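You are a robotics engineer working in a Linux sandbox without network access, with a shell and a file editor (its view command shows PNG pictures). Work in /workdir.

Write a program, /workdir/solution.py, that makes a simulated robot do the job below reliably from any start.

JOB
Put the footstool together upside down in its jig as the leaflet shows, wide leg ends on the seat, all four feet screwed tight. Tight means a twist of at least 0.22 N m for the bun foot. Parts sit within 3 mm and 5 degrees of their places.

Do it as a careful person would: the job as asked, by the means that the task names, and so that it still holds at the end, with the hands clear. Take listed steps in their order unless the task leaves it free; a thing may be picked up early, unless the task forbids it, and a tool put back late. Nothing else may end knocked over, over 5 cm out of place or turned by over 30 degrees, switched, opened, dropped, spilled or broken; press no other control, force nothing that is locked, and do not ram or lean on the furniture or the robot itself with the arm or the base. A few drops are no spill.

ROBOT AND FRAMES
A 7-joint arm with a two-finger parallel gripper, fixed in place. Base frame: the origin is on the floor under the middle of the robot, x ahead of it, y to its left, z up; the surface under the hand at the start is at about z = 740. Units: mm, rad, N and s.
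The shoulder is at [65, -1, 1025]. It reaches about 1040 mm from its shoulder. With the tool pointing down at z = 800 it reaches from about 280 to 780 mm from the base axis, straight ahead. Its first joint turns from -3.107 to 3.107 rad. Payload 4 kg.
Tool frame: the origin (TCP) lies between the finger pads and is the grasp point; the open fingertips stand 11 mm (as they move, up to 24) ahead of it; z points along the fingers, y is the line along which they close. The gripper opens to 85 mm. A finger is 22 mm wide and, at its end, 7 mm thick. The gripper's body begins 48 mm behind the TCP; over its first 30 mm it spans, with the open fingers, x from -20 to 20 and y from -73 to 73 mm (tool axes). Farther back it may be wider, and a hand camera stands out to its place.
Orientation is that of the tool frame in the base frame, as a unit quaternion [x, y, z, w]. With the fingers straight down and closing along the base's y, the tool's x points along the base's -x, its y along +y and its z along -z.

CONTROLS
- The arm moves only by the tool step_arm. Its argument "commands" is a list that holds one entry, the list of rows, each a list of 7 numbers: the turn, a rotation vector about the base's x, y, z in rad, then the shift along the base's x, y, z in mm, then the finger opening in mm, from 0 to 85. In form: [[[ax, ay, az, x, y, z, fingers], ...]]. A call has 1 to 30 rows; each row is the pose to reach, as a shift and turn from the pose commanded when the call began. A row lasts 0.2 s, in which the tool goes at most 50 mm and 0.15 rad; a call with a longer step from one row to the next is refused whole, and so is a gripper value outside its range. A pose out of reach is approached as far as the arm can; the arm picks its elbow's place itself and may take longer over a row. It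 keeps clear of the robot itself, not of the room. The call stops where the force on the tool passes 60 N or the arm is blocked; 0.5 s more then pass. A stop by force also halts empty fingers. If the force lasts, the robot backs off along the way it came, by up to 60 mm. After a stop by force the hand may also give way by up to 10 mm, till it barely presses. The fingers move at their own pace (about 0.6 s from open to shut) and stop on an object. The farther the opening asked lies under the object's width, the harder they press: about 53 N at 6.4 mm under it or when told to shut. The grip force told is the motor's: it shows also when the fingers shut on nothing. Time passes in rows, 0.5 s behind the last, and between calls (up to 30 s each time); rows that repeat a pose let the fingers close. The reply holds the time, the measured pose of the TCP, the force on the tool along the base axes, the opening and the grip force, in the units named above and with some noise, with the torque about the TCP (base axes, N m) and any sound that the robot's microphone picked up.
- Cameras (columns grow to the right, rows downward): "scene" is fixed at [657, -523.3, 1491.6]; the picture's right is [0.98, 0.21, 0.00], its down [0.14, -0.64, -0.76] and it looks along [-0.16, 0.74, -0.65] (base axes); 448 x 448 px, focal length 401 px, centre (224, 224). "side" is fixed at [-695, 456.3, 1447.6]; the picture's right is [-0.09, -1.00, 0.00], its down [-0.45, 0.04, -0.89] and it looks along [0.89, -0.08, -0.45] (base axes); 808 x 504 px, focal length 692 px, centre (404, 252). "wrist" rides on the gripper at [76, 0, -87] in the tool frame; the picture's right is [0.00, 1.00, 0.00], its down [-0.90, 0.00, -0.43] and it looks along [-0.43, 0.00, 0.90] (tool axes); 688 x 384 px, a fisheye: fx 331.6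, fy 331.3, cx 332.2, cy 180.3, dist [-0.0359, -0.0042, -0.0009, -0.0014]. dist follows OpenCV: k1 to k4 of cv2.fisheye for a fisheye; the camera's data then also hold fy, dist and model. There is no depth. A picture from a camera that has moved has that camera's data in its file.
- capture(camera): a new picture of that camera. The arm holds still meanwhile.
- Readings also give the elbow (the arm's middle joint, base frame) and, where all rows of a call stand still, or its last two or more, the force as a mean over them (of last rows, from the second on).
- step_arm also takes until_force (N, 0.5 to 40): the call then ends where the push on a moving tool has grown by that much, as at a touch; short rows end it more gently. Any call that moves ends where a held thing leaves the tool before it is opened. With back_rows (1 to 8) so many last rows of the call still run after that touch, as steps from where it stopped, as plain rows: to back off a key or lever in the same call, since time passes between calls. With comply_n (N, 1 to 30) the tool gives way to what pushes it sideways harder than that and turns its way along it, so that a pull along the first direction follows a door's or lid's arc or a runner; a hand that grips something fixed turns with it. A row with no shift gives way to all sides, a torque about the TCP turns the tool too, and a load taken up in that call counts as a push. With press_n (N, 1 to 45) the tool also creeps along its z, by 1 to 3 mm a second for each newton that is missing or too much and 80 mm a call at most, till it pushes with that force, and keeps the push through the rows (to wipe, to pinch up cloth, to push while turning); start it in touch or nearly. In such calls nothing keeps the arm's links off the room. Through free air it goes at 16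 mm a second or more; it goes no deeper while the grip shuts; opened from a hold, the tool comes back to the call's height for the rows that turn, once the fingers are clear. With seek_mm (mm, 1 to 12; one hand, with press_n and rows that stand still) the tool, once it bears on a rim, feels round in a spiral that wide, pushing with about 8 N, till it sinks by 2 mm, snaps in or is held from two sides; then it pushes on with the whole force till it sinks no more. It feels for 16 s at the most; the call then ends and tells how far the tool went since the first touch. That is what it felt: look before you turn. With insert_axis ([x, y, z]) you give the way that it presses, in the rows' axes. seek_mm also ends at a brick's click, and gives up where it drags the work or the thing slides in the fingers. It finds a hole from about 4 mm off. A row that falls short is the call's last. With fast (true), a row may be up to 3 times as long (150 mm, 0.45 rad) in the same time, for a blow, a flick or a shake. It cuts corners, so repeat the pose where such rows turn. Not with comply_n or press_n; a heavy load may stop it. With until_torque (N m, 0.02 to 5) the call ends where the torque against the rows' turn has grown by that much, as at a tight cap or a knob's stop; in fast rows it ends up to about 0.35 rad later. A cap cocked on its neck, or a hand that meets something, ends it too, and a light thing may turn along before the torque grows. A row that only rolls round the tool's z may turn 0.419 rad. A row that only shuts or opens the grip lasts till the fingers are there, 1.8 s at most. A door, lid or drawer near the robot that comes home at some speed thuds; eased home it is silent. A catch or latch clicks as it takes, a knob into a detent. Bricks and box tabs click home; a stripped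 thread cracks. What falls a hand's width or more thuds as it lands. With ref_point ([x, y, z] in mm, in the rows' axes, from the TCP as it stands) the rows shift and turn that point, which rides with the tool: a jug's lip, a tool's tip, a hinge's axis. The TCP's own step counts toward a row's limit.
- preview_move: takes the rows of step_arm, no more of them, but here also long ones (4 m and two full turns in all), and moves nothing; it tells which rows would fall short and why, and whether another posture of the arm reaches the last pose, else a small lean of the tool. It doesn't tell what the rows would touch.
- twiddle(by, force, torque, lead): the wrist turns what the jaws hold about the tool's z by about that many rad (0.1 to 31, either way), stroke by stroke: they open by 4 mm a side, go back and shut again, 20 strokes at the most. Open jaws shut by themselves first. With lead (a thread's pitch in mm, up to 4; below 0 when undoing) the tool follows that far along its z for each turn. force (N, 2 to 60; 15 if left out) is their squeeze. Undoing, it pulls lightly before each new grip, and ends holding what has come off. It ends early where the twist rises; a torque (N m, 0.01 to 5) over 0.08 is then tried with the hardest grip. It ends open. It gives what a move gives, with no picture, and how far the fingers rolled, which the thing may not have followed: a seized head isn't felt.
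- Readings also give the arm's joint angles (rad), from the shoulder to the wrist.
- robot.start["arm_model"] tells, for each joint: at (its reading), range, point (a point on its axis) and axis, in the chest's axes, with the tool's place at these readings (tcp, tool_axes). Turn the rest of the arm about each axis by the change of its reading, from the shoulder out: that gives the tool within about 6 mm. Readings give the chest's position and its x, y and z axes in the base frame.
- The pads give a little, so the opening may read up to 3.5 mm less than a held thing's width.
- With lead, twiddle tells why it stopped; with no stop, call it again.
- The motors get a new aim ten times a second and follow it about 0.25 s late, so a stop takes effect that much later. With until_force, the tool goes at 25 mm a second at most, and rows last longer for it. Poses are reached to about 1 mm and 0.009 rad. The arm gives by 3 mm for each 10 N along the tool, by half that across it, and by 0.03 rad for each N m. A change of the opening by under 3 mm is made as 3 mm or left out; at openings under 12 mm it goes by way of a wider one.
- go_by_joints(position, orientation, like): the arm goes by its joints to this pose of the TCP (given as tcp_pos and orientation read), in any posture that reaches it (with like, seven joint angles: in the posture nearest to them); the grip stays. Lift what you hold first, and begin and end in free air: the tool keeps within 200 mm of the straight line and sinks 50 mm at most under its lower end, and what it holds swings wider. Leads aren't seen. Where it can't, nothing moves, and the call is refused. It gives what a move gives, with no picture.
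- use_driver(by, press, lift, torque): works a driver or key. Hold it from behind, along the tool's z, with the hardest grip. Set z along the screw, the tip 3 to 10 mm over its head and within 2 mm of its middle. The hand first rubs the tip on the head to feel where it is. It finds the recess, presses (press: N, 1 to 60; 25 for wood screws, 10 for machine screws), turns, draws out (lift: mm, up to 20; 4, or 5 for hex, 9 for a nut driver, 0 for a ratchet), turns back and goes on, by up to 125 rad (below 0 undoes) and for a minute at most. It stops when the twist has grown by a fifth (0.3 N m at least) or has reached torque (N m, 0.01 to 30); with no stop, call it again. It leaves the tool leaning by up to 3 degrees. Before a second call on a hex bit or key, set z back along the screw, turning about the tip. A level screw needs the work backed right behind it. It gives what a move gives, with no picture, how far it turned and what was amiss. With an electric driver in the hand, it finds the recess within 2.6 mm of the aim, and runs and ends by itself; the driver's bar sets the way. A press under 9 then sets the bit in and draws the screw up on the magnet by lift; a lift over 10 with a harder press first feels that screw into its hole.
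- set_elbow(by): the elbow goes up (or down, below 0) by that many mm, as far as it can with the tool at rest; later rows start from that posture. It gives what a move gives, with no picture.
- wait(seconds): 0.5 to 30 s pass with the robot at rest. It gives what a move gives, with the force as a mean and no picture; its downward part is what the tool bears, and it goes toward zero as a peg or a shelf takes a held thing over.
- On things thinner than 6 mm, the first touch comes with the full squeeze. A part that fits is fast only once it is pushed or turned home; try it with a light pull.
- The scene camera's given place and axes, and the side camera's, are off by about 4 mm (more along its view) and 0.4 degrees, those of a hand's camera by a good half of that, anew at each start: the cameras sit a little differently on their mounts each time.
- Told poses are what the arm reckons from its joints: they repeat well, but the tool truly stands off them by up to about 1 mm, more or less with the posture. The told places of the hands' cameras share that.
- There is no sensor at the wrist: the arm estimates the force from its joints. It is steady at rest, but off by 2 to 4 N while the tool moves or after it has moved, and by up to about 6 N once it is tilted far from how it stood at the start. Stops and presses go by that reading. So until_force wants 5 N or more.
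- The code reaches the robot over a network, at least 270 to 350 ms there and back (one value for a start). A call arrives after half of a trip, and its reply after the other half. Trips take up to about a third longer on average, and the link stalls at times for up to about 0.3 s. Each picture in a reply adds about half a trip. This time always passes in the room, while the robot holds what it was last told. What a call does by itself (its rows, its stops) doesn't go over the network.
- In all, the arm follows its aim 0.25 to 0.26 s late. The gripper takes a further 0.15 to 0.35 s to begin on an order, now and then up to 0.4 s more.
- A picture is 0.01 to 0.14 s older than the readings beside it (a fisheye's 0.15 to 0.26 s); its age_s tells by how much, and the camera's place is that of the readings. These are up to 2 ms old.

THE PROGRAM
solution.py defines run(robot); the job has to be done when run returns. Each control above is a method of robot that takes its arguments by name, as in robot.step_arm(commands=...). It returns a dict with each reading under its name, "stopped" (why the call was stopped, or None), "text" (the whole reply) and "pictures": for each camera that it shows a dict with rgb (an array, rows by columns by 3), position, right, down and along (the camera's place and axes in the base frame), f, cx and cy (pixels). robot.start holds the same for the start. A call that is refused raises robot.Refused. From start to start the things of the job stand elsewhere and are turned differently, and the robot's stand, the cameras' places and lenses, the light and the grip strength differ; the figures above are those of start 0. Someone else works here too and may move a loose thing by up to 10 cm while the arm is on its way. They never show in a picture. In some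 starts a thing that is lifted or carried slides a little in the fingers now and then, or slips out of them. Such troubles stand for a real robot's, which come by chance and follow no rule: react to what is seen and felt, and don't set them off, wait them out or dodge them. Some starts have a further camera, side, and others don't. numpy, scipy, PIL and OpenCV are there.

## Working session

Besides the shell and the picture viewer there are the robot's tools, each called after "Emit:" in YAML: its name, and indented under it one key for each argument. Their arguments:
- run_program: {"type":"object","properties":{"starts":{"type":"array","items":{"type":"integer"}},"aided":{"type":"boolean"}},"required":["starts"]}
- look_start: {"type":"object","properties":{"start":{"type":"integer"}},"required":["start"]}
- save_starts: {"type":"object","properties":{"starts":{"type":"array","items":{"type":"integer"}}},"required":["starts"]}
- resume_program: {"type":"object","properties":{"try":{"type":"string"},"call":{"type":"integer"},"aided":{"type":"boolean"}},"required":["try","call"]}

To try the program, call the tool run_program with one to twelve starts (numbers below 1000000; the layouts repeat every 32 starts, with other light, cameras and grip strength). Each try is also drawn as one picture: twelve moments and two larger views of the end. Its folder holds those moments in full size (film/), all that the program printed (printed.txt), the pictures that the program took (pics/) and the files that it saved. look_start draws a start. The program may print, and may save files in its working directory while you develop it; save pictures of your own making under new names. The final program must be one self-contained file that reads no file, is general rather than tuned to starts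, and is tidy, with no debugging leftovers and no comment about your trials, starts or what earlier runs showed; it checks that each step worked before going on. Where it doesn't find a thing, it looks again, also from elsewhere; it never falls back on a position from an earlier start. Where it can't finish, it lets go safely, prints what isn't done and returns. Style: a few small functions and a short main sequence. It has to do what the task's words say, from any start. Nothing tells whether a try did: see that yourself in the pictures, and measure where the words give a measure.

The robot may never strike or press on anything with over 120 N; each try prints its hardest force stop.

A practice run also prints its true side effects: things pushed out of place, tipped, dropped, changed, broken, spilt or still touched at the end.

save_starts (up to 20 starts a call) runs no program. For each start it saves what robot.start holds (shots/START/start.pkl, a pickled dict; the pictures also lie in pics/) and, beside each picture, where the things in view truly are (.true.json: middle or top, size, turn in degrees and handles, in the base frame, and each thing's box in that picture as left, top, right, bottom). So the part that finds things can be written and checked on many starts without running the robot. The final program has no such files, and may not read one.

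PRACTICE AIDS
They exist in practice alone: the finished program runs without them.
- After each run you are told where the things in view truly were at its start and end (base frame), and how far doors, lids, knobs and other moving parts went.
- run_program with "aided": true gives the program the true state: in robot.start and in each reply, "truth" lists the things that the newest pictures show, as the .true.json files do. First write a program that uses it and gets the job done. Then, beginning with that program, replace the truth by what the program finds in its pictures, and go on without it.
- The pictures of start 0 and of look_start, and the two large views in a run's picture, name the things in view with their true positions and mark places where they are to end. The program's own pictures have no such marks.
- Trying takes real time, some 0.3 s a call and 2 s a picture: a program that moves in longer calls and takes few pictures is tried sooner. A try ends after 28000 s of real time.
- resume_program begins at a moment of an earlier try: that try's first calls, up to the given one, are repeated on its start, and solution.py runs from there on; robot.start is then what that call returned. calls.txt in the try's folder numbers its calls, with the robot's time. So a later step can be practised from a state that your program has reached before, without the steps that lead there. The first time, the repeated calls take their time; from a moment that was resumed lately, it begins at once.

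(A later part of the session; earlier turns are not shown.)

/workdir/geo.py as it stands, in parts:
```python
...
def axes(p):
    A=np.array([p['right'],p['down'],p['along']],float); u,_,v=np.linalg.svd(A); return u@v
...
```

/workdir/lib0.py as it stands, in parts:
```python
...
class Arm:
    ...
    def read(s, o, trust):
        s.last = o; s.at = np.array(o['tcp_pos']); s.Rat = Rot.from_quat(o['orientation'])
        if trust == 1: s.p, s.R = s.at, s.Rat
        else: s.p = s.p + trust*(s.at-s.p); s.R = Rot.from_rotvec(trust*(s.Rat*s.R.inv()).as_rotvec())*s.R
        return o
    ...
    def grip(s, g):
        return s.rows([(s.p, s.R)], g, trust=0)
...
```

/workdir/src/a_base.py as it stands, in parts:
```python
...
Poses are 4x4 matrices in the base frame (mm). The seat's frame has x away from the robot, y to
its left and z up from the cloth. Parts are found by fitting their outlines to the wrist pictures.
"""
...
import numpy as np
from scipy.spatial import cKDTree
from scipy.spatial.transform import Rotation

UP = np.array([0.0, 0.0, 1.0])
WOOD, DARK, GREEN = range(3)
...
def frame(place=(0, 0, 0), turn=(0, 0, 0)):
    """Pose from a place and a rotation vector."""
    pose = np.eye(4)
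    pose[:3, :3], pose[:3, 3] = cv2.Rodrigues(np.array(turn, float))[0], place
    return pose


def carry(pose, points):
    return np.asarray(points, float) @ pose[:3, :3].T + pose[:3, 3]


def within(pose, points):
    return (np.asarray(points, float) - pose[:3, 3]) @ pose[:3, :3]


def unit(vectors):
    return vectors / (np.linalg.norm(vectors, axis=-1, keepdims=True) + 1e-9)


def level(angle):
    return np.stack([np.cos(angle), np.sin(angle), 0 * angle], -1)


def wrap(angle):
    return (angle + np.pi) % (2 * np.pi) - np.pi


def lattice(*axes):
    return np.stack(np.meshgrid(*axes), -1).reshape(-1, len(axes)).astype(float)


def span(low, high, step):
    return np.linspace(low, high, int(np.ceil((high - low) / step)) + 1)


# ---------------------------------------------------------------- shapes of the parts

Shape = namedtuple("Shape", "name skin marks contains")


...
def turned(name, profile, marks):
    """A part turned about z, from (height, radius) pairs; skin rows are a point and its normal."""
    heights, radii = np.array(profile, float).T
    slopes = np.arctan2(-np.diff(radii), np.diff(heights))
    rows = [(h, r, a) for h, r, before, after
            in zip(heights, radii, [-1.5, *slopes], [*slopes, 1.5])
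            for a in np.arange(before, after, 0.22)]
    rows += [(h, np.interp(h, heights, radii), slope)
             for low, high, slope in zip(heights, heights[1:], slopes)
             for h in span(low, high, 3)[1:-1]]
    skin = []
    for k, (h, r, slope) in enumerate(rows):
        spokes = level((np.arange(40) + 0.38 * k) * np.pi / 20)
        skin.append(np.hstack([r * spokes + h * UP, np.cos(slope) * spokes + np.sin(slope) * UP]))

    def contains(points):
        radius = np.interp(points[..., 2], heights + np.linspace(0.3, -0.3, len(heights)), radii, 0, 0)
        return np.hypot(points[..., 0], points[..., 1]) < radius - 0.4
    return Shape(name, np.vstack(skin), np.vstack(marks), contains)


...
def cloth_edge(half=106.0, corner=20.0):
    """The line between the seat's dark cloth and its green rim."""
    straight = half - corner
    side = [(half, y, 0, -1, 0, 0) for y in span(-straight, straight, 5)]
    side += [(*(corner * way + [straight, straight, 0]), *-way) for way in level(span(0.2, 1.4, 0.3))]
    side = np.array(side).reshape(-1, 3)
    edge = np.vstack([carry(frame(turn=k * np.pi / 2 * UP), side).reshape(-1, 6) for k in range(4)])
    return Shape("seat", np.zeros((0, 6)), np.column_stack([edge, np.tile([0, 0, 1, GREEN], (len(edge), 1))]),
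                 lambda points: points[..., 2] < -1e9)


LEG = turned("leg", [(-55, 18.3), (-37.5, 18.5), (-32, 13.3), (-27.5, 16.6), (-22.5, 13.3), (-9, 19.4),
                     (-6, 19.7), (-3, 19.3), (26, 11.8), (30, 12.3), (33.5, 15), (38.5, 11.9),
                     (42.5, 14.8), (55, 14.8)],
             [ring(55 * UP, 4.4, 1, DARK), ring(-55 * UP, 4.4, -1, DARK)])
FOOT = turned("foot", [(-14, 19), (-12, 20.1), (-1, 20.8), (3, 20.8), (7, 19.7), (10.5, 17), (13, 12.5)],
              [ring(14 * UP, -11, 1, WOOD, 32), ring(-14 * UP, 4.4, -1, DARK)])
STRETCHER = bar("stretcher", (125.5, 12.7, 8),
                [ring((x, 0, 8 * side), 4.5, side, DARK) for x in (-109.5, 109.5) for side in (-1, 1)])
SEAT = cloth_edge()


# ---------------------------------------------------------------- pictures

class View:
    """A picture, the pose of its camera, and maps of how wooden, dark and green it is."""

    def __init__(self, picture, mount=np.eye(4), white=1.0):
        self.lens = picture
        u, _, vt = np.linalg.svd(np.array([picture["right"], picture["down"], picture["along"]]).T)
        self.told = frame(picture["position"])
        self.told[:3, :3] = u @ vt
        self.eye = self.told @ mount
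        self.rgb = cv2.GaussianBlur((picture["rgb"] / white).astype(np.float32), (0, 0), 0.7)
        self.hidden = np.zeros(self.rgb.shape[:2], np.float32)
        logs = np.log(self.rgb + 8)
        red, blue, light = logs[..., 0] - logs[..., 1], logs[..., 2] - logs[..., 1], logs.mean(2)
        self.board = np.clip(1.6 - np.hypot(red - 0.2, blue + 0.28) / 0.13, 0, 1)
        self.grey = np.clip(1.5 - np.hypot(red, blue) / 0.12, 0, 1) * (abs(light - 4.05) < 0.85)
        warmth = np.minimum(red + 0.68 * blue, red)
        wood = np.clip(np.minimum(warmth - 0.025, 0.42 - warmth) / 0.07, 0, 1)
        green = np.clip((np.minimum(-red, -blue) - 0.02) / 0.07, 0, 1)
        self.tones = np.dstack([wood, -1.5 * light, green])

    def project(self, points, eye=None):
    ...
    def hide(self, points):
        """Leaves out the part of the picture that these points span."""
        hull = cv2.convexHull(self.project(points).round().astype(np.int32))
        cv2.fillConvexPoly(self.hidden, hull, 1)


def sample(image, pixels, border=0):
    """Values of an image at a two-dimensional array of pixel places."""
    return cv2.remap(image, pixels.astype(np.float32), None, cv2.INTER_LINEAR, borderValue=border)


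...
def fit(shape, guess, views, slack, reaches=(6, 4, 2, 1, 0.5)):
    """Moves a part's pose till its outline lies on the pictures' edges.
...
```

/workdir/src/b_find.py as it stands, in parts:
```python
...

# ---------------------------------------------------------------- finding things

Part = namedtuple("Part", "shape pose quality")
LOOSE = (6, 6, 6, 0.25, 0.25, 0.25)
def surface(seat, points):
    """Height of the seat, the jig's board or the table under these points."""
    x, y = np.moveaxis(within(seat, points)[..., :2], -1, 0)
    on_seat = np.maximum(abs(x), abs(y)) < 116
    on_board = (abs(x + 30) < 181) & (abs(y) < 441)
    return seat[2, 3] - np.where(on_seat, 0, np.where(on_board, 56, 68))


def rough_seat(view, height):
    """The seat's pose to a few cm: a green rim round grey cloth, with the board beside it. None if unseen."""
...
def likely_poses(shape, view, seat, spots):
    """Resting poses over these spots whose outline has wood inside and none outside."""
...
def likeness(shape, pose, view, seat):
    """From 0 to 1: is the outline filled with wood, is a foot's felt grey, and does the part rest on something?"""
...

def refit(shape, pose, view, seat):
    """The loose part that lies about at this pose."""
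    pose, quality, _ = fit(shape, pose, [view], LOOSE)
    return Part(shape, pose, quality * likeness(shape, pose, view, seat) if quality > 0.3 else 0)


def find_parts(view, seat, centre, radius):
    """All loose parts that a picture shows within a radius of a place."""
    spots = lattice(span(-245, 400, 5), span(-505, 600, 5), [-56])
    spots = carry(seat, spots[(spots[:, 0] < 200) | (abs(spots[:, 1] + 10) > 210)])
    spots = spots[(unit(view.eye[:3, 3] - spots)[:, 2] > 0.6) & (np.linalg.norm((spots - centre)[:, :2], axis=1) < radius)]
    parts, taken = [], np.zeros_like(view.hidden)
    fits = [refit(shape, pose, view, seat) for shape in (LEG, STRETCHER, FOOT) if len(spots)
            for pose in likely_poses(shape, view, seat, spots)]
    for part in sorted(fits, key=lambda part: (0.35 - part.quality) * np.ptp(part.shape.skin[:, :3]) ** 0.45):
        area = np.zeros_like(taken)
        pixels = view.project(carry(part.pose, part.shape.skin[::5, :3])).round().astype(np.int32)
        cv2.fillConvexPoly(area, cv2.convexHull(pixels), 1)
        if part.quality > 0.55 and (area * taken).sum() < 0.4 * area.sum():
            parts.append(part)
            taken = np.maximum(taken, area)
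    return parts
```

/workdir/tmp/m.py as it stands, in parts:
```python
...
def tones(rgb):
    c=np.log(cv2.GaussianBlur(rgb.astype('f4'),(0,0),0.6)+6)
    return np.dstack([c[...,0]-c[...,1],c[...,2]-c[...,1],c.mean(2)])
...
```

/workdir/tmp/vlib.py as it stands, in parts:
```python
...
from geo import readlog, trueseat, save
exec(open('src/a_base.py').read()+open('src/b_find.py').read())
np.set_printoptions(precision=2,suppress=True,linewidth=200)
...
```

```bash
cd /workdir && python - <<'E'
s=open('src/a_base.py').read()
s=s.replace('''def unit(vectors):''','''def raised(pose, height):
    return frame(height * UP) @ pose


def turn_between(start, end):
    return Rotation.from_matrix(end[:3, :3] @ start[:3, :3].T).as_rotvec()


def apart(start, end):
    """Distance and angle between two poses."""
    return np.linalg.norm(end[:3, 3] - start[:3, 3]), np.linalg.norm(turn_between(start, end))


def between(start, end, share):
    pose = frame(turn=share * turn_between(start, end)) @ start
    pose[:3, 3] = start[:3, 3] + share * (end[:3, 3] - start[:3, 3])
    return pose


def unit(vectors):''')
s=s.replace('''    return np.linspace(low, high, int(np.ceil((high - low) / step)) + 1)
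''','''    return np.linspace(low, high, int(np.ceil((high - low) / step)) + 1)


def fourfold(points):
    return np.vstack([carry(frame(turn=k * np.pi / 2 * UP), points) for k in range(4)])
''')
s=s.replace('''Shape = namedtuple("Shape", "name skin marks contains")
''','''class Shape:
    """A part's surface (rows of a point and its normal), the marks on it, and a test for its inside."""

    def __init__(self, name, skin, marks, contains):
        self.name, self.skin, self.marks, self.contains = name, skin, marks, contains
        points = np.vstack([skin[:, :3], skin[:, :3] * (1, 0.2, 1)])
        self.bulk = points[np.unique(np.round(points / 7), axis=0, return_index=True)[1]]
''')
s=s.replace('''    """A part turned about z, from (height, radius) pairs; skin rows are a point and its normal."""''','''    """A part turned about z, from (height, radius) pairs."""''')
s=s.replace('''    side = np.array(side).reshape(-1, 3)
    edge = np.vstack([carry(frame(turn=k * np.pi / 2 * UP), side).reshape(-1, 6) for k in range(4)])
''','''    edge = fourfold(np.reshape(side, (-1, 3))).reshape(-1, 6)
''')
s=s.replace("from scipy.spatial import cKDTree\n","")
s=s.replace('''SEAT = cloth_edge()
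''','''SEAT = cloth_edge()

SEAT_HEIGHT, ROD, ROD_TIP = 808.0, 78.0, 140.0
JIG = np.vstack([fourfold(lattice([116], span(-116, 116, 8), [0, -18, -36])),           # the seat's rim
                 fourfold(lattice([129], [-87, -76, -64, -53, 53, 64, 76, 87], [-26, -41])),  # fences
                 fourfold(lattice([ROD], [ROD], span(0, ROD_TIP, 7))),                   # rods
                 lattice([-70, 50], [220, 320], [-41, -49])])                            # pegs
''')
s=s.replace('''        self.grey = np.clip(''','''        self.table = cv2.erode(np.uint8((blue > 0.05) & (blue - red > 0.13) & (light > 3.5)), np.ones((3, 3)))
        self.grey = np.clip(''')
open('src/a_base.py','w').write(s)

s=open('src/b_find.py').read()
a=s.index('# ---------------------------------------------------------------- finding things')
s='\n\n'+s[a:]
s=s.replace('Part = namedtuple("Part", "shape pose quality")','Part = namedtuple("Part", "shape pose quality notch")')
a=s.index('def refit('); b=s.index('def find_parts(')
s=s[:a]+'''def notch_shown(pose, view):
    """The sharpest change of brightness across the middle of a stretcher's upper face."""
    x, y = np.meshgrid(span(-20, 20, 1), span(-7, 7, 2))
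    light = np.log(sample(view.rgb, view.project(carry(pose, np.dstack([x, y, 0 * x + 8])))).mean((0, 2)) + 8)
    return abs(light[4:] - light[:-4]).max()


def squared(shape, pose, seat):
    """The pose with a slight tilt taken out, and for a round part with its y axis level."""
    place, axis = pose[:3, 3].copy(), pose[:3, 2]
    side = pose[:3, 1] if shape is STRETCHER else np.cross(UP, axis)
    if abs(axis[2]) > np.cos(0.1):
        axis = np.sign(axis[2]) * UP
        side = side * (1, 1, 0) if shape is STRETCHER else np.cross(UP, place - SHOULDER)
        resting = surface(seat, place) - shape.skin[:, 2].min()
        place[2] = resting if abs(resting - place[2]) < 5 else place[2]
    pose = frame(place)
    pose[:3, :3] = np.column_stack([np.cross(unit(side), axis), unit(side), axis])
    return pose


def refit(shape, guess, view, seat):
    """The loose part that lies about at this pose."""
    pose, quality, _ = fit(shape, guess, [view], LOOSE)
    quality *= likeness(shape, pose, view, seat) if quality > 0.3 else 0
    return Part(shape, squared(shape, pose, seat), quality, shape is STRETCHER and notch_shown(pose, view) > 0.4)


'''+s[b:]
s=s.replace('''def find_parts(view, seat, centre, radius):
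    """All loose parts that a picture shows within a radius of a place."""''','''def find_parts(view, seat, centre, radius, known):
    """All loose parts that a picture shows within a radius of a place; known ones are tried as well."""''')
s=s.replace('''            for pose in likely_poses(shape, view, seat, spots)]
''','''            for pose in likely_poses(shape, view, seat, spots)]
    fits += [refit(part.shape, part.pose, view, seat) for part in known]
''')
s=s.replace("view.project(carry(part.pose, part.shape.skin[::5, :3]))","view.project(carry(part.pose, part.shape.bulk))")
open('src/b_find.py','w').write(s)
E
cat > src/c_move.py <<'E'


# ---------------------------------------------------------------- the hand and its reach

SHOULDER = np.array([60.0, 0.0, 1025.0])
UPPER_ARM, FOREARM, HAND = 421.0, 314.0, 309.5
DOWNWARD = frame(turn=(np.pi, 0, 0))
CAMERA = frame((75.8, 0, -86.6), (0, -0.4445, 0)) @ frame(turn=np.pi / 2 * UP)


def hand_boxes(opening):
    """Low and high corners of boxes round the fingers, gripper, camera and wrist, in tool axes."""
    half, tip = opening / 2, 24 - 13 * (opening / 85) ** 2.5
    finger = np.array([((-11, half, tip - 14), (11, half + 8, tip)),
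                       ((-11, half, tip - 40), (11, half + 13, tip - 14)),
                       ((-14, half, tip - 60), (14, half + 27, tip - 40)),
                       ((-19, half / 2, -85), (19, 52 + half / 2, tip - 60))])
    body = [((-36, -42, -150), (36, 42, -72)), ((-20, -30, -72), (20, 30, -48)),
            ((40, -22, -125), (100, 22, -72)), ((40, -45, -185), (80, 45, -145)), ((-47, -47, -310), (47, 47, -150))]
    return np.sort(np.vstack([finger, finger * (1, -1, 1), body]), axis=1)


def box_points(boxes):
    """Corners and middles of boxes, one array of points for each box."""
    return boxes[:, :1] + lattice(*[(0, 0.5, 1)] * 3) * np.diff(boxes, axis=1)


def gap(tool, boxes, points):
    """Least distance between boxes that ride with the tool and fixed points."""
    local = within(tool, points)
    local = local[((local > boxes.min((0, 1)) - 40) & (local < boxes.max((0, 1)) + 40)).all(1), None]
    outside = np.maximum(np.maximum(boxes[:, 0] - local, local - boxes[:, 1]), 0)
    return np.sqrt((outside ** 2).sum(2).min(initial=1600))


def headroom(tool, boxes, seat):
    """Least height of boxes that ride with the tool over what lies under them."""
    points = carry(tool, box_points(boxes))
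    return (points[..., 2] - surface(seat, points)).min()


def heading(place):
    return np.arctan2(place[..., 1] - SHOULDER[1], place[..., 0] - SHOULDER[0])


def radius(place):
    return np.linalg.norm((place - SHOULDER)[..., :2], axis=-1)


def lean(tool):
    return np.arccos(np.clip(-tool[..., 2, 2], -1, 1))


def roll(tool):
    """How far the hand is turned about the upright from having its camera on the far side."""
    return wrap(np.arctan2(tool[..., 0, 1], -tool[..., 1, 1]) - heading(tool[..., :3, 3]))


def too_far(tool, margin=0):
    """Would the arm, with its elbow up, be overstretched or its wrist bent too much?"""
    wrist = tool[..., :3, 3] - HAND * tool[..., :3, 2] - SHOULDER
    length = np.linalg.norm(wrist, axis=-1)
    slope = np.arcsin(wrist[..., 2] / length) - np.arccos(np.clip(
        (length ** 2 + FOREARM ** 2 - UPPER_ARM ** 2) / (2 * length * FOREARM), -1, 1))
    forearm = unit(unit(wrist * (1, 1, 0)) + np.tan(np.maximum(slope, -1.5))[..., None] * UP)
    bend = np.arccos((forearm * tool[..., :3, 2]).sum(-1))
    return (length > UPPER_ARM + FOREARM - 6 - margin) | (bend > 2.02 - margin / 100)


def reaches(tool, margin=4):
    wrist = tool[..., :3, 3] - HAND * tool[..., :3, 2]
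    return ~too_far(tool, margin) & (radius(wrist) > 225 + margin) & (abs(roll(tool)) < 2.7)


def to_polar(tool):
    """Radius, heading and height of the tool, its roll, and its lean about the outward and the left axis."""
    angle = heading(tool[:3, 3])
    local = frame(turn=-angle * UP) @ tool
    swing = unit(np.cross(-UP, local[:3, 2])) * lean(tool)
    ahead = within(frame(turn=swing), local[:3, 0])
    return np.array([radius(tool[:3, 3]), angle, tool[2, 3], np.arctan2(ahead[1], ahead[0]), *swing[:2]])


def from_polar(distance, angle, height, spin=0, sideways=0, inward=0):
    place = SHOULDER * (1, 1, 0) + distance * level(angle) + height * UP
    return frame(place, angle * UP) @ frame(turn=(sideways, inward, 0)) @ frame(turn=spin * UP) @ DOWNWARD


def drawn_in(tool):
    """The pose, moved towards the robot till the arm reaches it."""
    step = frame(-2 * level(heading(tool[:3, 3])))
    while too_far(tool) and radius(tool[:3, 3]) > 300:
        tool = step @ tool
    return tool


def arc(start, end, step=47.0):
    """Poses on a way that swings round the robot, a row's length apart."""
    first, last = to_polar(start), to_polar(end)
    count = 1
    while True:
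        way = [drawn_in(from_polar(*(first + (last - first) * k / count))) for k in range(1, count + 1)]
        longest = max(max(np.divide(apart(a, b), (step, 0.14))) for a, b in zip([start] + way, way))
        if longest <= 1 or count > 150:
            return way
        count = max(count + 1, int(count * longest))


def viewpoint(target, distance, spin=0.0):
    """A pose from which the camera looks down on a place."""
    sight = CAMERA[:3, 3] + distance * np.array([-np.sin(0.3), 0, np.cos(0.3)])
    for outward in np.arange(0.15, 1.2, 0.05):
        tool = from_polar(0, heading(target), 0, spin, 0, -outward)
        tool[:3, 3] = target - tool[:3, :3] @ sight
        if not too_far(tool, 8):
            break
    return frame(max(0, 240 + HAND * np.sin(outward) - radius(tool[:3, 3])) * level(heading(target))) @ tool


# ---------------------------------------------------------------- moving

Held = namedtuple("Held", "shape grip width")


class Upset(Exception):
    """A move went wrong: the hand met something, fell short or lost its part."""


class Arm:
    """Moves the hand; aim is the pose last commanded, and pose the one last read."""

    def __init__(self, robot):
        self.robot, self.opening, self.held = robot, 85.0, None
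        self.note(robot.start)

    def note(self, reply, expected=None):
        self.reply, self.width = reply, reply["gripper_width"]
        self.pose = frame(reply["tcp_pos"], Rotation.from_quat(reply["orientation"]).as_rotvec())
        self.arrived = expected is not None and not reply["stopped"] and apart(expected, self.pose) < (4, 0)
        self.aim = between(expected, self.pose, 0.3) if self.arrived else self.pose
        if self.held and (self.width < self.held.width - 8 or "left the tool" in (reply["stopped"] or "")):
            self.held = None
            raise Upset("the part slipped out")

    def follow(self, way, **options):
        for first in range(0, len(way), 30):
            rows = [[*turn_between(self.aim, pose), *(pose - self.aim)[:3, 3], self.opening]
                    for pose in way[first:first + 30]]
            self.note(self.robot.step_arm(commands=[np.array(rows).tolist()], **options), way[first:first + 30][-1])
            if not self.arrived and not options:
                raise Upset(self.reply["stopped"] or "the arm fell short")
            if not self.arrived:
                return

    def line(self, goal, step=47.0, **options):
        count = int(max(np.divide(apart(self.aim, goal), (step, 0.14)))) + 1
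        self.follow([between(self.aim, goal, k / count) for k in range(1, count + 1)], **options)

    def feel(self, goal):
        """Goes gently to a pose, or till something is in the way; returns how far it stayed short."""
        short = np.inf
        for _ in range(6):
            self.line(goal, 5, until_force=7)
            before, short = short, apart(self.pose, goal)[0]
            if not self.reply["stopped"] or short > before - 1.5 or short < 1:
                break
        return short

    def fingers(self, opening):
        self.opening = opening
        self.note(self.robot.step_arm(commands=[[[0, 0, 0, 0, 0, 0, opening]]]), self.aim)

    def let_go(self):
        held, self.held = self.held, None
        self.fingers(held.width + 20 if held else 60)

    def spin(self, angle, sink=0.0, then=None, **options):
        """Rolls about the tool's z, clockwise seen from above; then gives an opening to end with."""
        shares = span(0, 1, 0.4 / max(abs(angle), 0.4))
        rows = [[*(share * angle * self.aim[:3, 2]), 0, 0, -share * sink, self.opening] for share in shares]
        if then is not None:
            self.opening = then
            rows.append(rows[-1][:6] + [then])
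        reply = self.robot.step_arm(commands=[np.array(rows).tolist()], **options)
        self.note(reply, raised(self.aim @ frame(turn=angle * UP), -sink))
E
cat > src/d_bench.py <<'E'


# ---------------------------------------------------------------- the bench as the robot knows it

class Bench:
    """The arm, the seat, the parts placed on it and the loose ones last seen."""

    def __init__(self, robot):
        self.robot, self.arm = robot, Arm(robot)
        self.seat, self.mount, self.white = None, np.eye(4), 1.0
        self.placed, self.loose, self.leaflet = [], [], np.zeros((0, 3))

    def look(self, hide_placed=True):
        """A wrist picture, with the fingers and the assembled parts left out."""
        view = View(self.robot.capture(camera="wrist")["pictures"]["wrist"], self.mount, self.white)
        view.tool = view.told @ np.linalg.inv(CAMERA)
        for points in box_points(hand_boxes(self.arm.width)[:10]):
            view.hide(carry(view.tool, points))
        for shape, goal in self.placed if hide_placed else []:
            view.hide(carry(self.seat @ goal, shape.bulk))
        if len(self.leaflet):
            self.carve(view)
        return view

    def carve(self, view):
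        """Frees the room kept for the leaflet wherever the picture sees through it to the table."""
        through = np.float32(view.table | (cv2.blur(view.tones[..., WOOD], (5, 5)) > 0.95)) * (1 - view.hidden)
        self.leaflet = self.leaflet[sample(through, view.project(self.leaflet)[None])[0] < 0.9]

    def look_round(self, centre, reach):
        """Looks for loose parts near a place and brings the list of them up to date."""
        view = self.look()
        near = [part for part in self.loose if np.linalg.norm((part.pose[:3, 3] - centre)[:2]) < reach]
        found = find_parts(view, self.seat, centre, reach, near)

        def outdated(part):
            place = part.pose[:3, 3]
            in_sight = unit(view.eye[:3, 3] - place)[2] > 0.7 and not sample(view.hidden, view.project([[place]]), 1).any()
            return (in_sight and any(part is other for other in near)
                    or any(apart(part.pose, other.pose)[0] < 30 for other in found))
        self.loose = found + [part for part in self.loose if not outdated(part)]
        return found

    def forget(self, part):
        self.loose = [other for other in self.loose if apart(other.pose, part.pose)[0] > 20]

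    def obstacles(self):
        return np.vstack([carry(self.seat, JIG), self.leaflet,
                          *[carry(self.seat @ goal, shape.bulk) for shape, goal in self.placed],
                          *[carry(part.pose, part.shape.bulk) for part in self.loose]])

    def boxes(self):
        """The hand's boxes, and one round the part in it."""
        boxes, held = hand_boxes(self.arm.width), self.arm.held
        if held is None:
            return boxes
        points = within(held.grip, held.shape.bulk)
        return np.vstack([boxes, [[points.min(0), points.max(0)]]])

    def travel(self, goal):
        """Goes up, across and down again, just high enough to clear everything."""
        start, boxes, obstacles = self.arm.aim, self.boxes(), self.obstacles()
        lowest = self.seat[2, 3] + (70 if apart(start, goal)[0] > 40 else -50)
        for height in np.arange(min(start[2, 3], goal[2, 3]), 1150, 20):
            up, down = (drawn_in(raised(pose, max(height - pose[2, 3], 0))) for pose in (start, goal))
            if all(carry(pose, box_points(boxes))[..., 2].min() > lowest and gap(pose, boxes, obstacles) > 18
                   for pose in [up, down] + arc(up, down, 20)):
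                break
        else:
            up, down = (drawn_in(raised(pose, max(1150 - pose[2, 3], 0))) for pose in (start, goal))
        way = []
        for first, last in ((start, up), (up, down), (down, goal)):
            if apart(first, last) > (0.5, 0) or apart(first, last)[1] > 0.002:
                way += way[-1:] + arc(first, last)
        self.arm.follow(way)

    def check_grip(self, view):
        """Measures how the held part sits in the fingers; False if the picture doesn't show it."""
        held = self.arm.held
        slack = (3, 0.2, 4, 0.03, 0.15, 0.01 * (held.shape is STRETCHER), 0.7, 0, 0)
        best = (None, 0)
        for slide, swing in ((0, 0), (7, 0), (0, 0.15), (0, -0.15), (0, 0.35), (0, -0.35)):
            guess = view.tool @ frame(slide * UP, (0, swing, 0)) @ np.linalg.inv(held.grip)
            best = max(best, fit(held.shape, guess, [view], slack)[:2], key=lambda result: result[1])
            if best[1] > 0.6:
                break
        if best[1] > 0.35:
            self.arm.held = held._replace(grip=np.linalg.inv(best[0]) @ view.tool)
            view.hide(carry(best[0], held.shape.bulk))
        return best[1] > 0.35

    def check_seat(self, view):
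        """Follows the seat, which has some play in its jig."""
        seat, quality, _ = fit(SEAT, self.seat, [view], (2, 2, 0.7, 0, 0, 0.015))
        if quality > 0.5:
            self.seat = seat


def seat_guesses(bench):
    """Rough poses of the seat: from the first pictures, then from new ones with the arm elsewhere."""
    pictures = list(bench.robot.start["pictures"].values())
    for angle in (0.0, 0.9, -0.9, 1.6, -1.6, None):
        for picture in pictures:
            guess = rough_seat(View(picture), SEAT_HEIGHT)
            if guess is not None:
                yield guess
        if angle is not None:
            go_high(bench.arm, from_polar(480, angle, 1130, inward=-0.3))
            pictures = [bench.robot.capture(camera=name)["pictures"][name] for name in ("scene", "wrist")]


def go_high(arm, goal):
    """Moves well above the table into a posture with the elbow up."""
    arm.line(drawn_in(raised(arm.aim, max(0, 1100 - arm.aim[2, 3]))))
    try:
        arm.note(arm.robot.go_by_joints(
            position=goal[:3, 3].tolist(), orientation=Rotation.from_matrix(goal[:3, :3]).as_quat().tolist(),
            like=[-float(heading(goal[:3, 3])), 0.3, 0, 1.3, 0, 1.5, 0]))
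    except arm.robot.Refused:
        arm.follow(arc(arm.aim, goal))


def find_seat(bench):
    """Finds the seat, then measures it together with the camera's mount and colour cast."""
    for guess in seat_guesses(bench):
        distance, angle = radius(guess[:3, 3]), heading(guess[:3, 3])
        go_high(bench.arm, from_polar(min(distance, 530), angle, 1110))
        views = [bench.look()]
        seat, quality, _ = fit(SEAT, guess, views, (15, 15, 1, 0, 0, 0.1), (24, 16, 10, 6, 3, 1))
        if quality > 0.5:
            break
    else:
        return False
    bench.seat = seat
    for high, spin in ((1, -2.1), (0, -2.1), (0, 0), (0, 2.1), (1, 2.1)):
        bench.travel(from_polar(min(distance, 530 if high else 630), angle, 1110 if high else 1000, spin))
        views.append(bench.look())
    bench.seat, quality, bench.mount = fit(SEAT, seat, views, (10, 10, 0.5, 0, 0, 0.1, 3, 3, 3, 0.005, 0.005, 0.005))
    cloth = carry(bench.seat, lattice(span(-60, 60, 10), span(-60, 60, 10), [0]))
    colours = np.vstack([sample(view.rgb, view.project(cloth)[None])[0] for view in views]) + 1
    bench.white = np.median(colours / colours.mean(1, keepdims=True), 0)
    leaflet = lattice((178, 200, 222, 244), span(-250, 310, 18), span(-60, 200, 18))
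    bench.leaflet = carry(bench.seat, leaflet + np.outer(leaflet[:, 2] + 68, (0.35, 0, 0)))
    for view in views:
        bench.carve(view)
    return quality > 0.5


# ---------------------------------------------------------------- choosing how to hold a part

# Where the pads meet a part (its x and z), how far that is ahead of the TCP, the width there, and a cost.
HOLDS = {LEG: [(0, 45, 4, 29.6, 0), (0, 45, 13, 29.6, 0.05), (0, 45, 17, 29.6, 0.15),
               (0, -6, 12, 39.4, 0.8), (0, -46, 10, 37, 0.5)],
         FOOT: [(0, 1, 11, 41.6, 0), (0, 3, 13, 41.6, 0.05), (0, 4, 15, 41.6, 0.15)],
         STRETCHER: [(45, 0, 17.5, 26, 0), (45, 1.5, 18.5, 26, 0.05), (45, 2.5, 20, 26, 0.15)]}
Grasp = namedtuple("Grasp", "tool opening held")


def spins(shape):
    """The turns about its z that leave a part looking the same."""
    count = 2 if shape is STRETCHER else 24
    return np.array([frame(turn=2 * np.pi * k / count * UP) for k in range(count)])


def pitch_of(grip):
    """How far the fingers point from along the part's axis towards the camera's side."""
    return np.arctan2(grip[0, 2], -grip[2, 2])


def way_up(tool):
    """The steepest direction in which the pads slide along what is between them."""
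    return unit(UP - tool[:3, 1] * tool[2, 1])


def rise_for(shape, goal):
    """How far over its goal a part is when it just meets the tips of the rods."""
    return ROD_TIP - goal[2, 3] - shape.skin[:, 2].min()


def plan_placing(bench, held, goal, obstacles):
    """The goal, turned about its axis so that the hand can bring the part there; None if it can't."""
    if not -0.35 < pitch_of(held.grip) < 0.65 or held.grip[2, 3] < 0:
        return None
    goals = goal @ spins(held.shape)
    tools = bench.seat @ goals @ held.grip
    fits = reaches(tools) & reaches(raised(tools, rise_for(held.shape, goal) + 14))
    for k in np.argsort(abs(roll(tools))):
        if fits[k] and gap(tools[k], hand_boxes(held.width + 20), obstacles) > 3:
            return goals[k]
    return None


def plan_grasp(bench, part, goal):
    """The handiest grasp of a loose part that is clear of everything; None if there is none."""
    pitches = np.arange(0, 4) * 0.15 if part.shape is STRETCHER else np.arange(-17, 18) * 0.15
    options = [(Held(part.shape, frame((x, 0, z), (0, -pitch, 0)) @ DOWNWARD @ frame(-depth * UP), width),
                cost + pitch ** 2) for x, z, depth, width, cost in HOLDS[part.shape] for pitch in pitches]
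    tools = part.pose @ spins(part.shape) @ np.array([held.grip for held, _ in options])[:, None]
    costs = (np.array([cost for _, cost in options])[:, None] + lean(tools) ** 2 + 2 * tools[..., 2, 1] ** 2
             + 0.04 * roll(tools) ** 2 + 0.05 * wrap(roll(tools) - roll(bench.arm.aim)) ** 2)
    costs[~(reaches(tools) & reaches(raised(tools, 30), 0)) | (lean(tools) > 1.05)] = np.inf
    obstacles, placeable, best = bench.obstacles(), {}, (np.inf, None)
    for k, turn in zip(*np.unravel_index(np.argsort(costs, axis=None)[:1200], costs.shape)):
        if costs[k, turn] >= best[0]:
            break
        held, tool = options[k][0], tools[k, turn]
        if k not in placeable:
            placeable[k] = plan_placing(bench, held, goal, obstacles) is not None
        for spare, cost in ((24, 0), (13, 0.3)):
            cost += costs[k, turn] + (not placeable[k])
            if cost < best[0]:
                room = room_for(tool, held.width, held.width + spare, bench.seat, obstacles)
                cost += 0.08 * max(8 - room, 0) if room > 3 else np.inf
                best = min(best, (cost, Grasp(tool, held.width + spare, held)), key=lambda item: item[0])
    return best[1]


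def room_for(tool, width, opening, seat, obstacles):
    """The least gap that the open hand has on its way down to a pose; zero if it can't shut there."""
    boxes = hand_boxes(opening)
    room = 40 * (min(headroom(tool, boxes, seat), headroom(tool, hand_boxes(width), seat)) > 1.2)
    for height in (0, 15, 35, 60, 90):
        if room > 3:
            room = min(room, gap(frame(height * way_up(tool)) @ tool, boxes, obstacles))
    return room


def plan_parking(bench, avoid):
    """A tool pose that sets the held part down on a free patch of the board, upright if the hand can."""
    held, obstacles = bench.arm.held, np.vstack([bench.obstacles(), *avoid])
    spots = carry(bench.seat, lattice(span(-150, 90, 40), np.r_[span(-385, -185, 40), span(190, 390, 40)], [-56]))
    tilts = {FOOT: (0, 0.2, -0.2, 0.4, -0.4, 1.57, -1.57), LEG: (0, 1.63, -1.63), STRETCHER: (0,)}[held.shape]
    rests = [frame(turn=(0, tilt, 0)) for tilt in tilts]
    rests = np.array([raised(rest, -carry(rest, held.shape.skin[:, :3])[:, 2].min()) for rest in rests])
    poses = np.array([frame(spot) for spot in spots])[:, None, None] @ spins(FOOT)[::2, None] @ rests
    tools, places = poses @ held.grip, poses[..., :3, 3]
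    outward = (poses[..., :3, 2] * level(heading(places))).sum(-1)
    costs = (lean(tools) ** 2 + 0.04 * roll(tools) ** 2 + ((radius(places) - 500) / 250) ** 2
             + np.linalg.norm(places - bench.arm.pose[:3, 3], axis=-1) / 800
             + np.where(np.abs(tilts) > 1, 3 + 0.5 * outward, 8 * np.square(tilts)))
    costs[~reaches(tools) | (lean(tools) > 1.15)] = np.inf
    boxes = np.vstack([hand_boxes(held.width + 20), bench.boxes()[-1:]])
    for k in np.argsort(costs, axis=None)[:min(np.isfinite(costs).sum(), 2000)]:
        tool = tools.reshape(-1, 4, 4)[k]
        if headroom(tool, boxes[:-1], bench.seat) > 1.2 and all(
                gap(raised(tool, height), boxes, obstacles) > 22 for height in (0, 40, 90)):
            return tool
    return None


# ---------------------------------------------------------------- fetching parts

# Places to look at for loose parts, in the seat's frame.
LOOKOUTS = [(0, 300), (-10, -230), (-20, -380), (-140, -300), (130, -390), (-130, 280), (170, 300),
            (0, 0), (0, 480), (-150, 0), (150, 0), (280, -380), (280, 420)]


def search(bench, shape, notch, near):
    """Yields loose parts of a kind, best first, looking from one place after another."""
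    targets = sorted(carry(bench.seat, [(x, y, -56) for x, y in LOOKOUTS]), key=lambda place: np.linalg.norm(place - near))
    for target, spin in [(target, 0) for target in targets] + [(target, 1.4) for target in targets[:9]]:
        bench.travel(viewpoint(target, 400, spin))
        found = [part for part in bench.look_round(target, 330) if part.shape is shape]
        yield from sorted(found, key=lambda part: (part.notch != notch, (part.pose[2, 2] < 0.95) - part.quality
                                                   + radius(part.pose[:3, 3]) / 1000))


def pick(bench, part, goal, notch):
    """Takes a loose part, looking at it again on the way down; False if it isn't there or can't be taken."""
    grasp = plan_grasp(bench, part, goal)
    for _ in range(4):
        place = part.pose[:3, 3]
        hover = drawn_in(frame(100 * way_up(grasp.tool)) @ grasp.tool) if grasp else viewpoint(place, 240)
        bench.travel(hover)
        found = [other for other in bench.look_round(place, 150) if other.shape is part.shape and other.notch == notch]
        if not found:
            return False
        part = min(found, key=lambda other: apart(other.pose, part.pose)[0])
        grasp, before = plan_grasp(bench, part, goal), grasp
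        if grasp is None:
            return False
        if before and all(np.less(apart(before.tool, grasp.tool), (15, 0.3))) and close_in(bench, part, grasp):
            return True
    return False


def close_in(bench, part, grasp):
    """Goes down round a part while it stays where it was, and grips it; False leaves the hand open."""
    arm, tool = bench.arm, grasp.tool
    arm.opening = grasp.opening
    tips = carry(tool, box_points(hand_boxes(grasp.opening)))[..., 2].min()
    above = carry(part.pose, part.shape.bulk)[:, 2].max() - tips + 12
    arm.line(drawn_in(frame(min(above, 100) * way_up(tool)) @ tool))
    for last in (False, True):
        seen, quality, _ = fit(part.shape, part.pose, [bench.look()], (3, 3, 1, 0.03, 0.03, 0.03 * (part.shape is STRETCHER)))
        shift = seen[:3, 3] - part.pose[:3, 3]
        if quality < 0.35 or np.linalg.norm(shift) > 6 or not last and arm.feel(frame(shift * (1, 1, 0)) @ tool) > 3:
            arm.line(drawn_in(frame(30 * way_up(tool)) @ arm.aim))
            return False
    arm.fingers(0)
    if abs(arm.width - grasp.held.width) > 4:
        arm.fingers(grasp.opening)
        return False
    arm.held = grasp.held
    bench.forget(part)
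    bench.check_grip(bench.look())
    return True


def park(bench):
    """Sets the held part down on the board and returns it as a loose part; None if there is no room."""
    arm, avoid = bench.arm, []
    for _ in range(4):
        tool = plan_parking(bench, avoid)
        if tool is None:
            break
        bench.travel(drawn_in(raised(tool, 35)))
        arm.feel(raised(tool, -5))
        shape, pose = arm.held.shape, arm.pose @ np.linalg.inv(arm.held.grip)
        if arm.pose[2, 3] < tool[2, 3] + 7:
            arm.let_go()
            if pose[2, 2] > 0.8 and shape is not STRETCHER:
                pose = frame(pose[:3, 3])
            bench.loose.append(Part(shape, squared(shape, pose, bench.seat), 1, False))
            return bench.loose[-1]
        avoid.append(carry(pose, shape.bulk))
    return None


# ---------------------------------------------------------------- assembling

def onto_rods(bench, goal):
    """Brings the held part over its rods and lowers it till they are in its holes."""
    arm, shape = bench.arm, bench.arm.held.shape
    rise = rise_for(shape, goal)
    holes = lattice([-110.3, 110.3] if shape is STRETCHER else [0], [0], [shape.skin[:, 2].min()])
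    offsets = [0 * UP, 0 * UP, *1.6 * level(np.arange(6) * 2.1 + np.repeat([0, 1.05], 3)), *3 * level(np.arange(6) * 1.05)]

    def over(height, offset=0 * UP):
        return frame(offset + (rise + height) * UP) @ bench.seat @ goal @ arm.held.grip

    bench.travel(over(14))
    for offset in offsets:
        for _ in range(3):
            view = bench.look()
            if not bench.check_grip(view):
                return False
            bench.check_seat(view)
            if too_far(over(10), -3):
                return False
            if all(np.less(apart(arm.pose, over(12)), (5, 0.04))):
                break
            arm.line(over(12))
        arm.line(over(4.5, offset))
        arm.aim = between(arm.aim, arm.pose, 0.6)
        arm.feel(over(-11, offset))
        bench.check_grip(bench.look())
        sunk = within(bench.seat, carry(arm.pose @ np.linalg.inv(arm.held.grip), holes))
        if (sunk[:, 2] < ROD_TIP - 4.5).all() and (abs(abs(sunk[:, :2]) - ROD) < 5).all():
            return True
        arm.line(drawn_in(raised(arm.aim, 4 + max(ROD_TIP + 8 - sunk[:, 2].min(), 0))))
    return False


def slide_home(bench, goal):
    """Lowers the part along its rods till it rests, wiggling it where it catches, and lets go."""
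    arm = bench.arm
    height = (bench.seat @ goal @ arm.held.grip)[2, 3]
    for wiggle in (0, 1, 2, 1.5):
        if arm.pose[2, 3] < height + 2.5:
            break
        if wiggle:
            pressed = raised(arm.aim, -3)
            arm.follow([frame(wiggle * level(k * np.pi / 3)) @ pressed for k in range(7)] + [pressed])
        arm.feel(raised(arm.aim, height - 1.5 - arm.aim[2, 3]))
    arm.let_go()


def seen_at(bench, shape, goal):
    """Looks from above whether a part sits at its goal."""
    pose, here = bench.seat @ goal, bench.arm.aim
    lifted = raised(here, pose[2, 3] + shape.skin[:, 2].max() + 65 - here[2, 3])
    close = np.linalg.norm((here - pose)[:2, 3]) < 60 and bench.arm.held is None
    for tool in (drawn_in(lifted) if close else viewpoint(pose[:3, 3], 240), viewpoint(pose[:3, 3], 260, 1.2)):
        bench.travel(tool)
        seen, quality, _ = fit(shape, pose, [bench.look(hide_placed=False)], (2, 2, 3, 0.02, 0.02, 0.01 * (shape is STRETCHER)))
        if quality > 0.4 and all(np.less(apart(seen, pose), (3, 0.08))):
            return True
    return False


def install(bench, shape, goal, near, notch=False):
    """Fetches a part and puts it at its goal, given in the seat's frame; True when it is seen there."""
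    arm, near, parked = bench.arm, carry(bench.seat, (*near, -56)), []
    for _ in range(10):
        try:
            if arm.held is None:
                if not any(pick(bench, part, goal, notch) for part in chain(parked, search(bench, shape, notch, near))):
                    return False
            turned_goal = plan_placing(bench, arm.held, goal, bench.obstacles())
            if turned_goal is None or not onto_rods(bench, turned_goal):
                parked = [part for part in [park(bench)] if part]
                continue
            slide_home(bench, turned_goal)
        except Upset:
            near, parked = arm.pose[:3, 3], []
            recover(bench)
            if arm.held or np.linalg.norm((arm.pose - bench.seat @ goal)[:2, 3]) > 70:
                continue
        bench.placed.append((shape, goal))
        if shape is FOOT and over_rod(bench, goal) or seen_at(bench, shape, goal):
            return True
        bench.placed.pop()
        near, parked = arm.pose[:3, 3], []
    return False
E
echo
```

```text
(no output)
```

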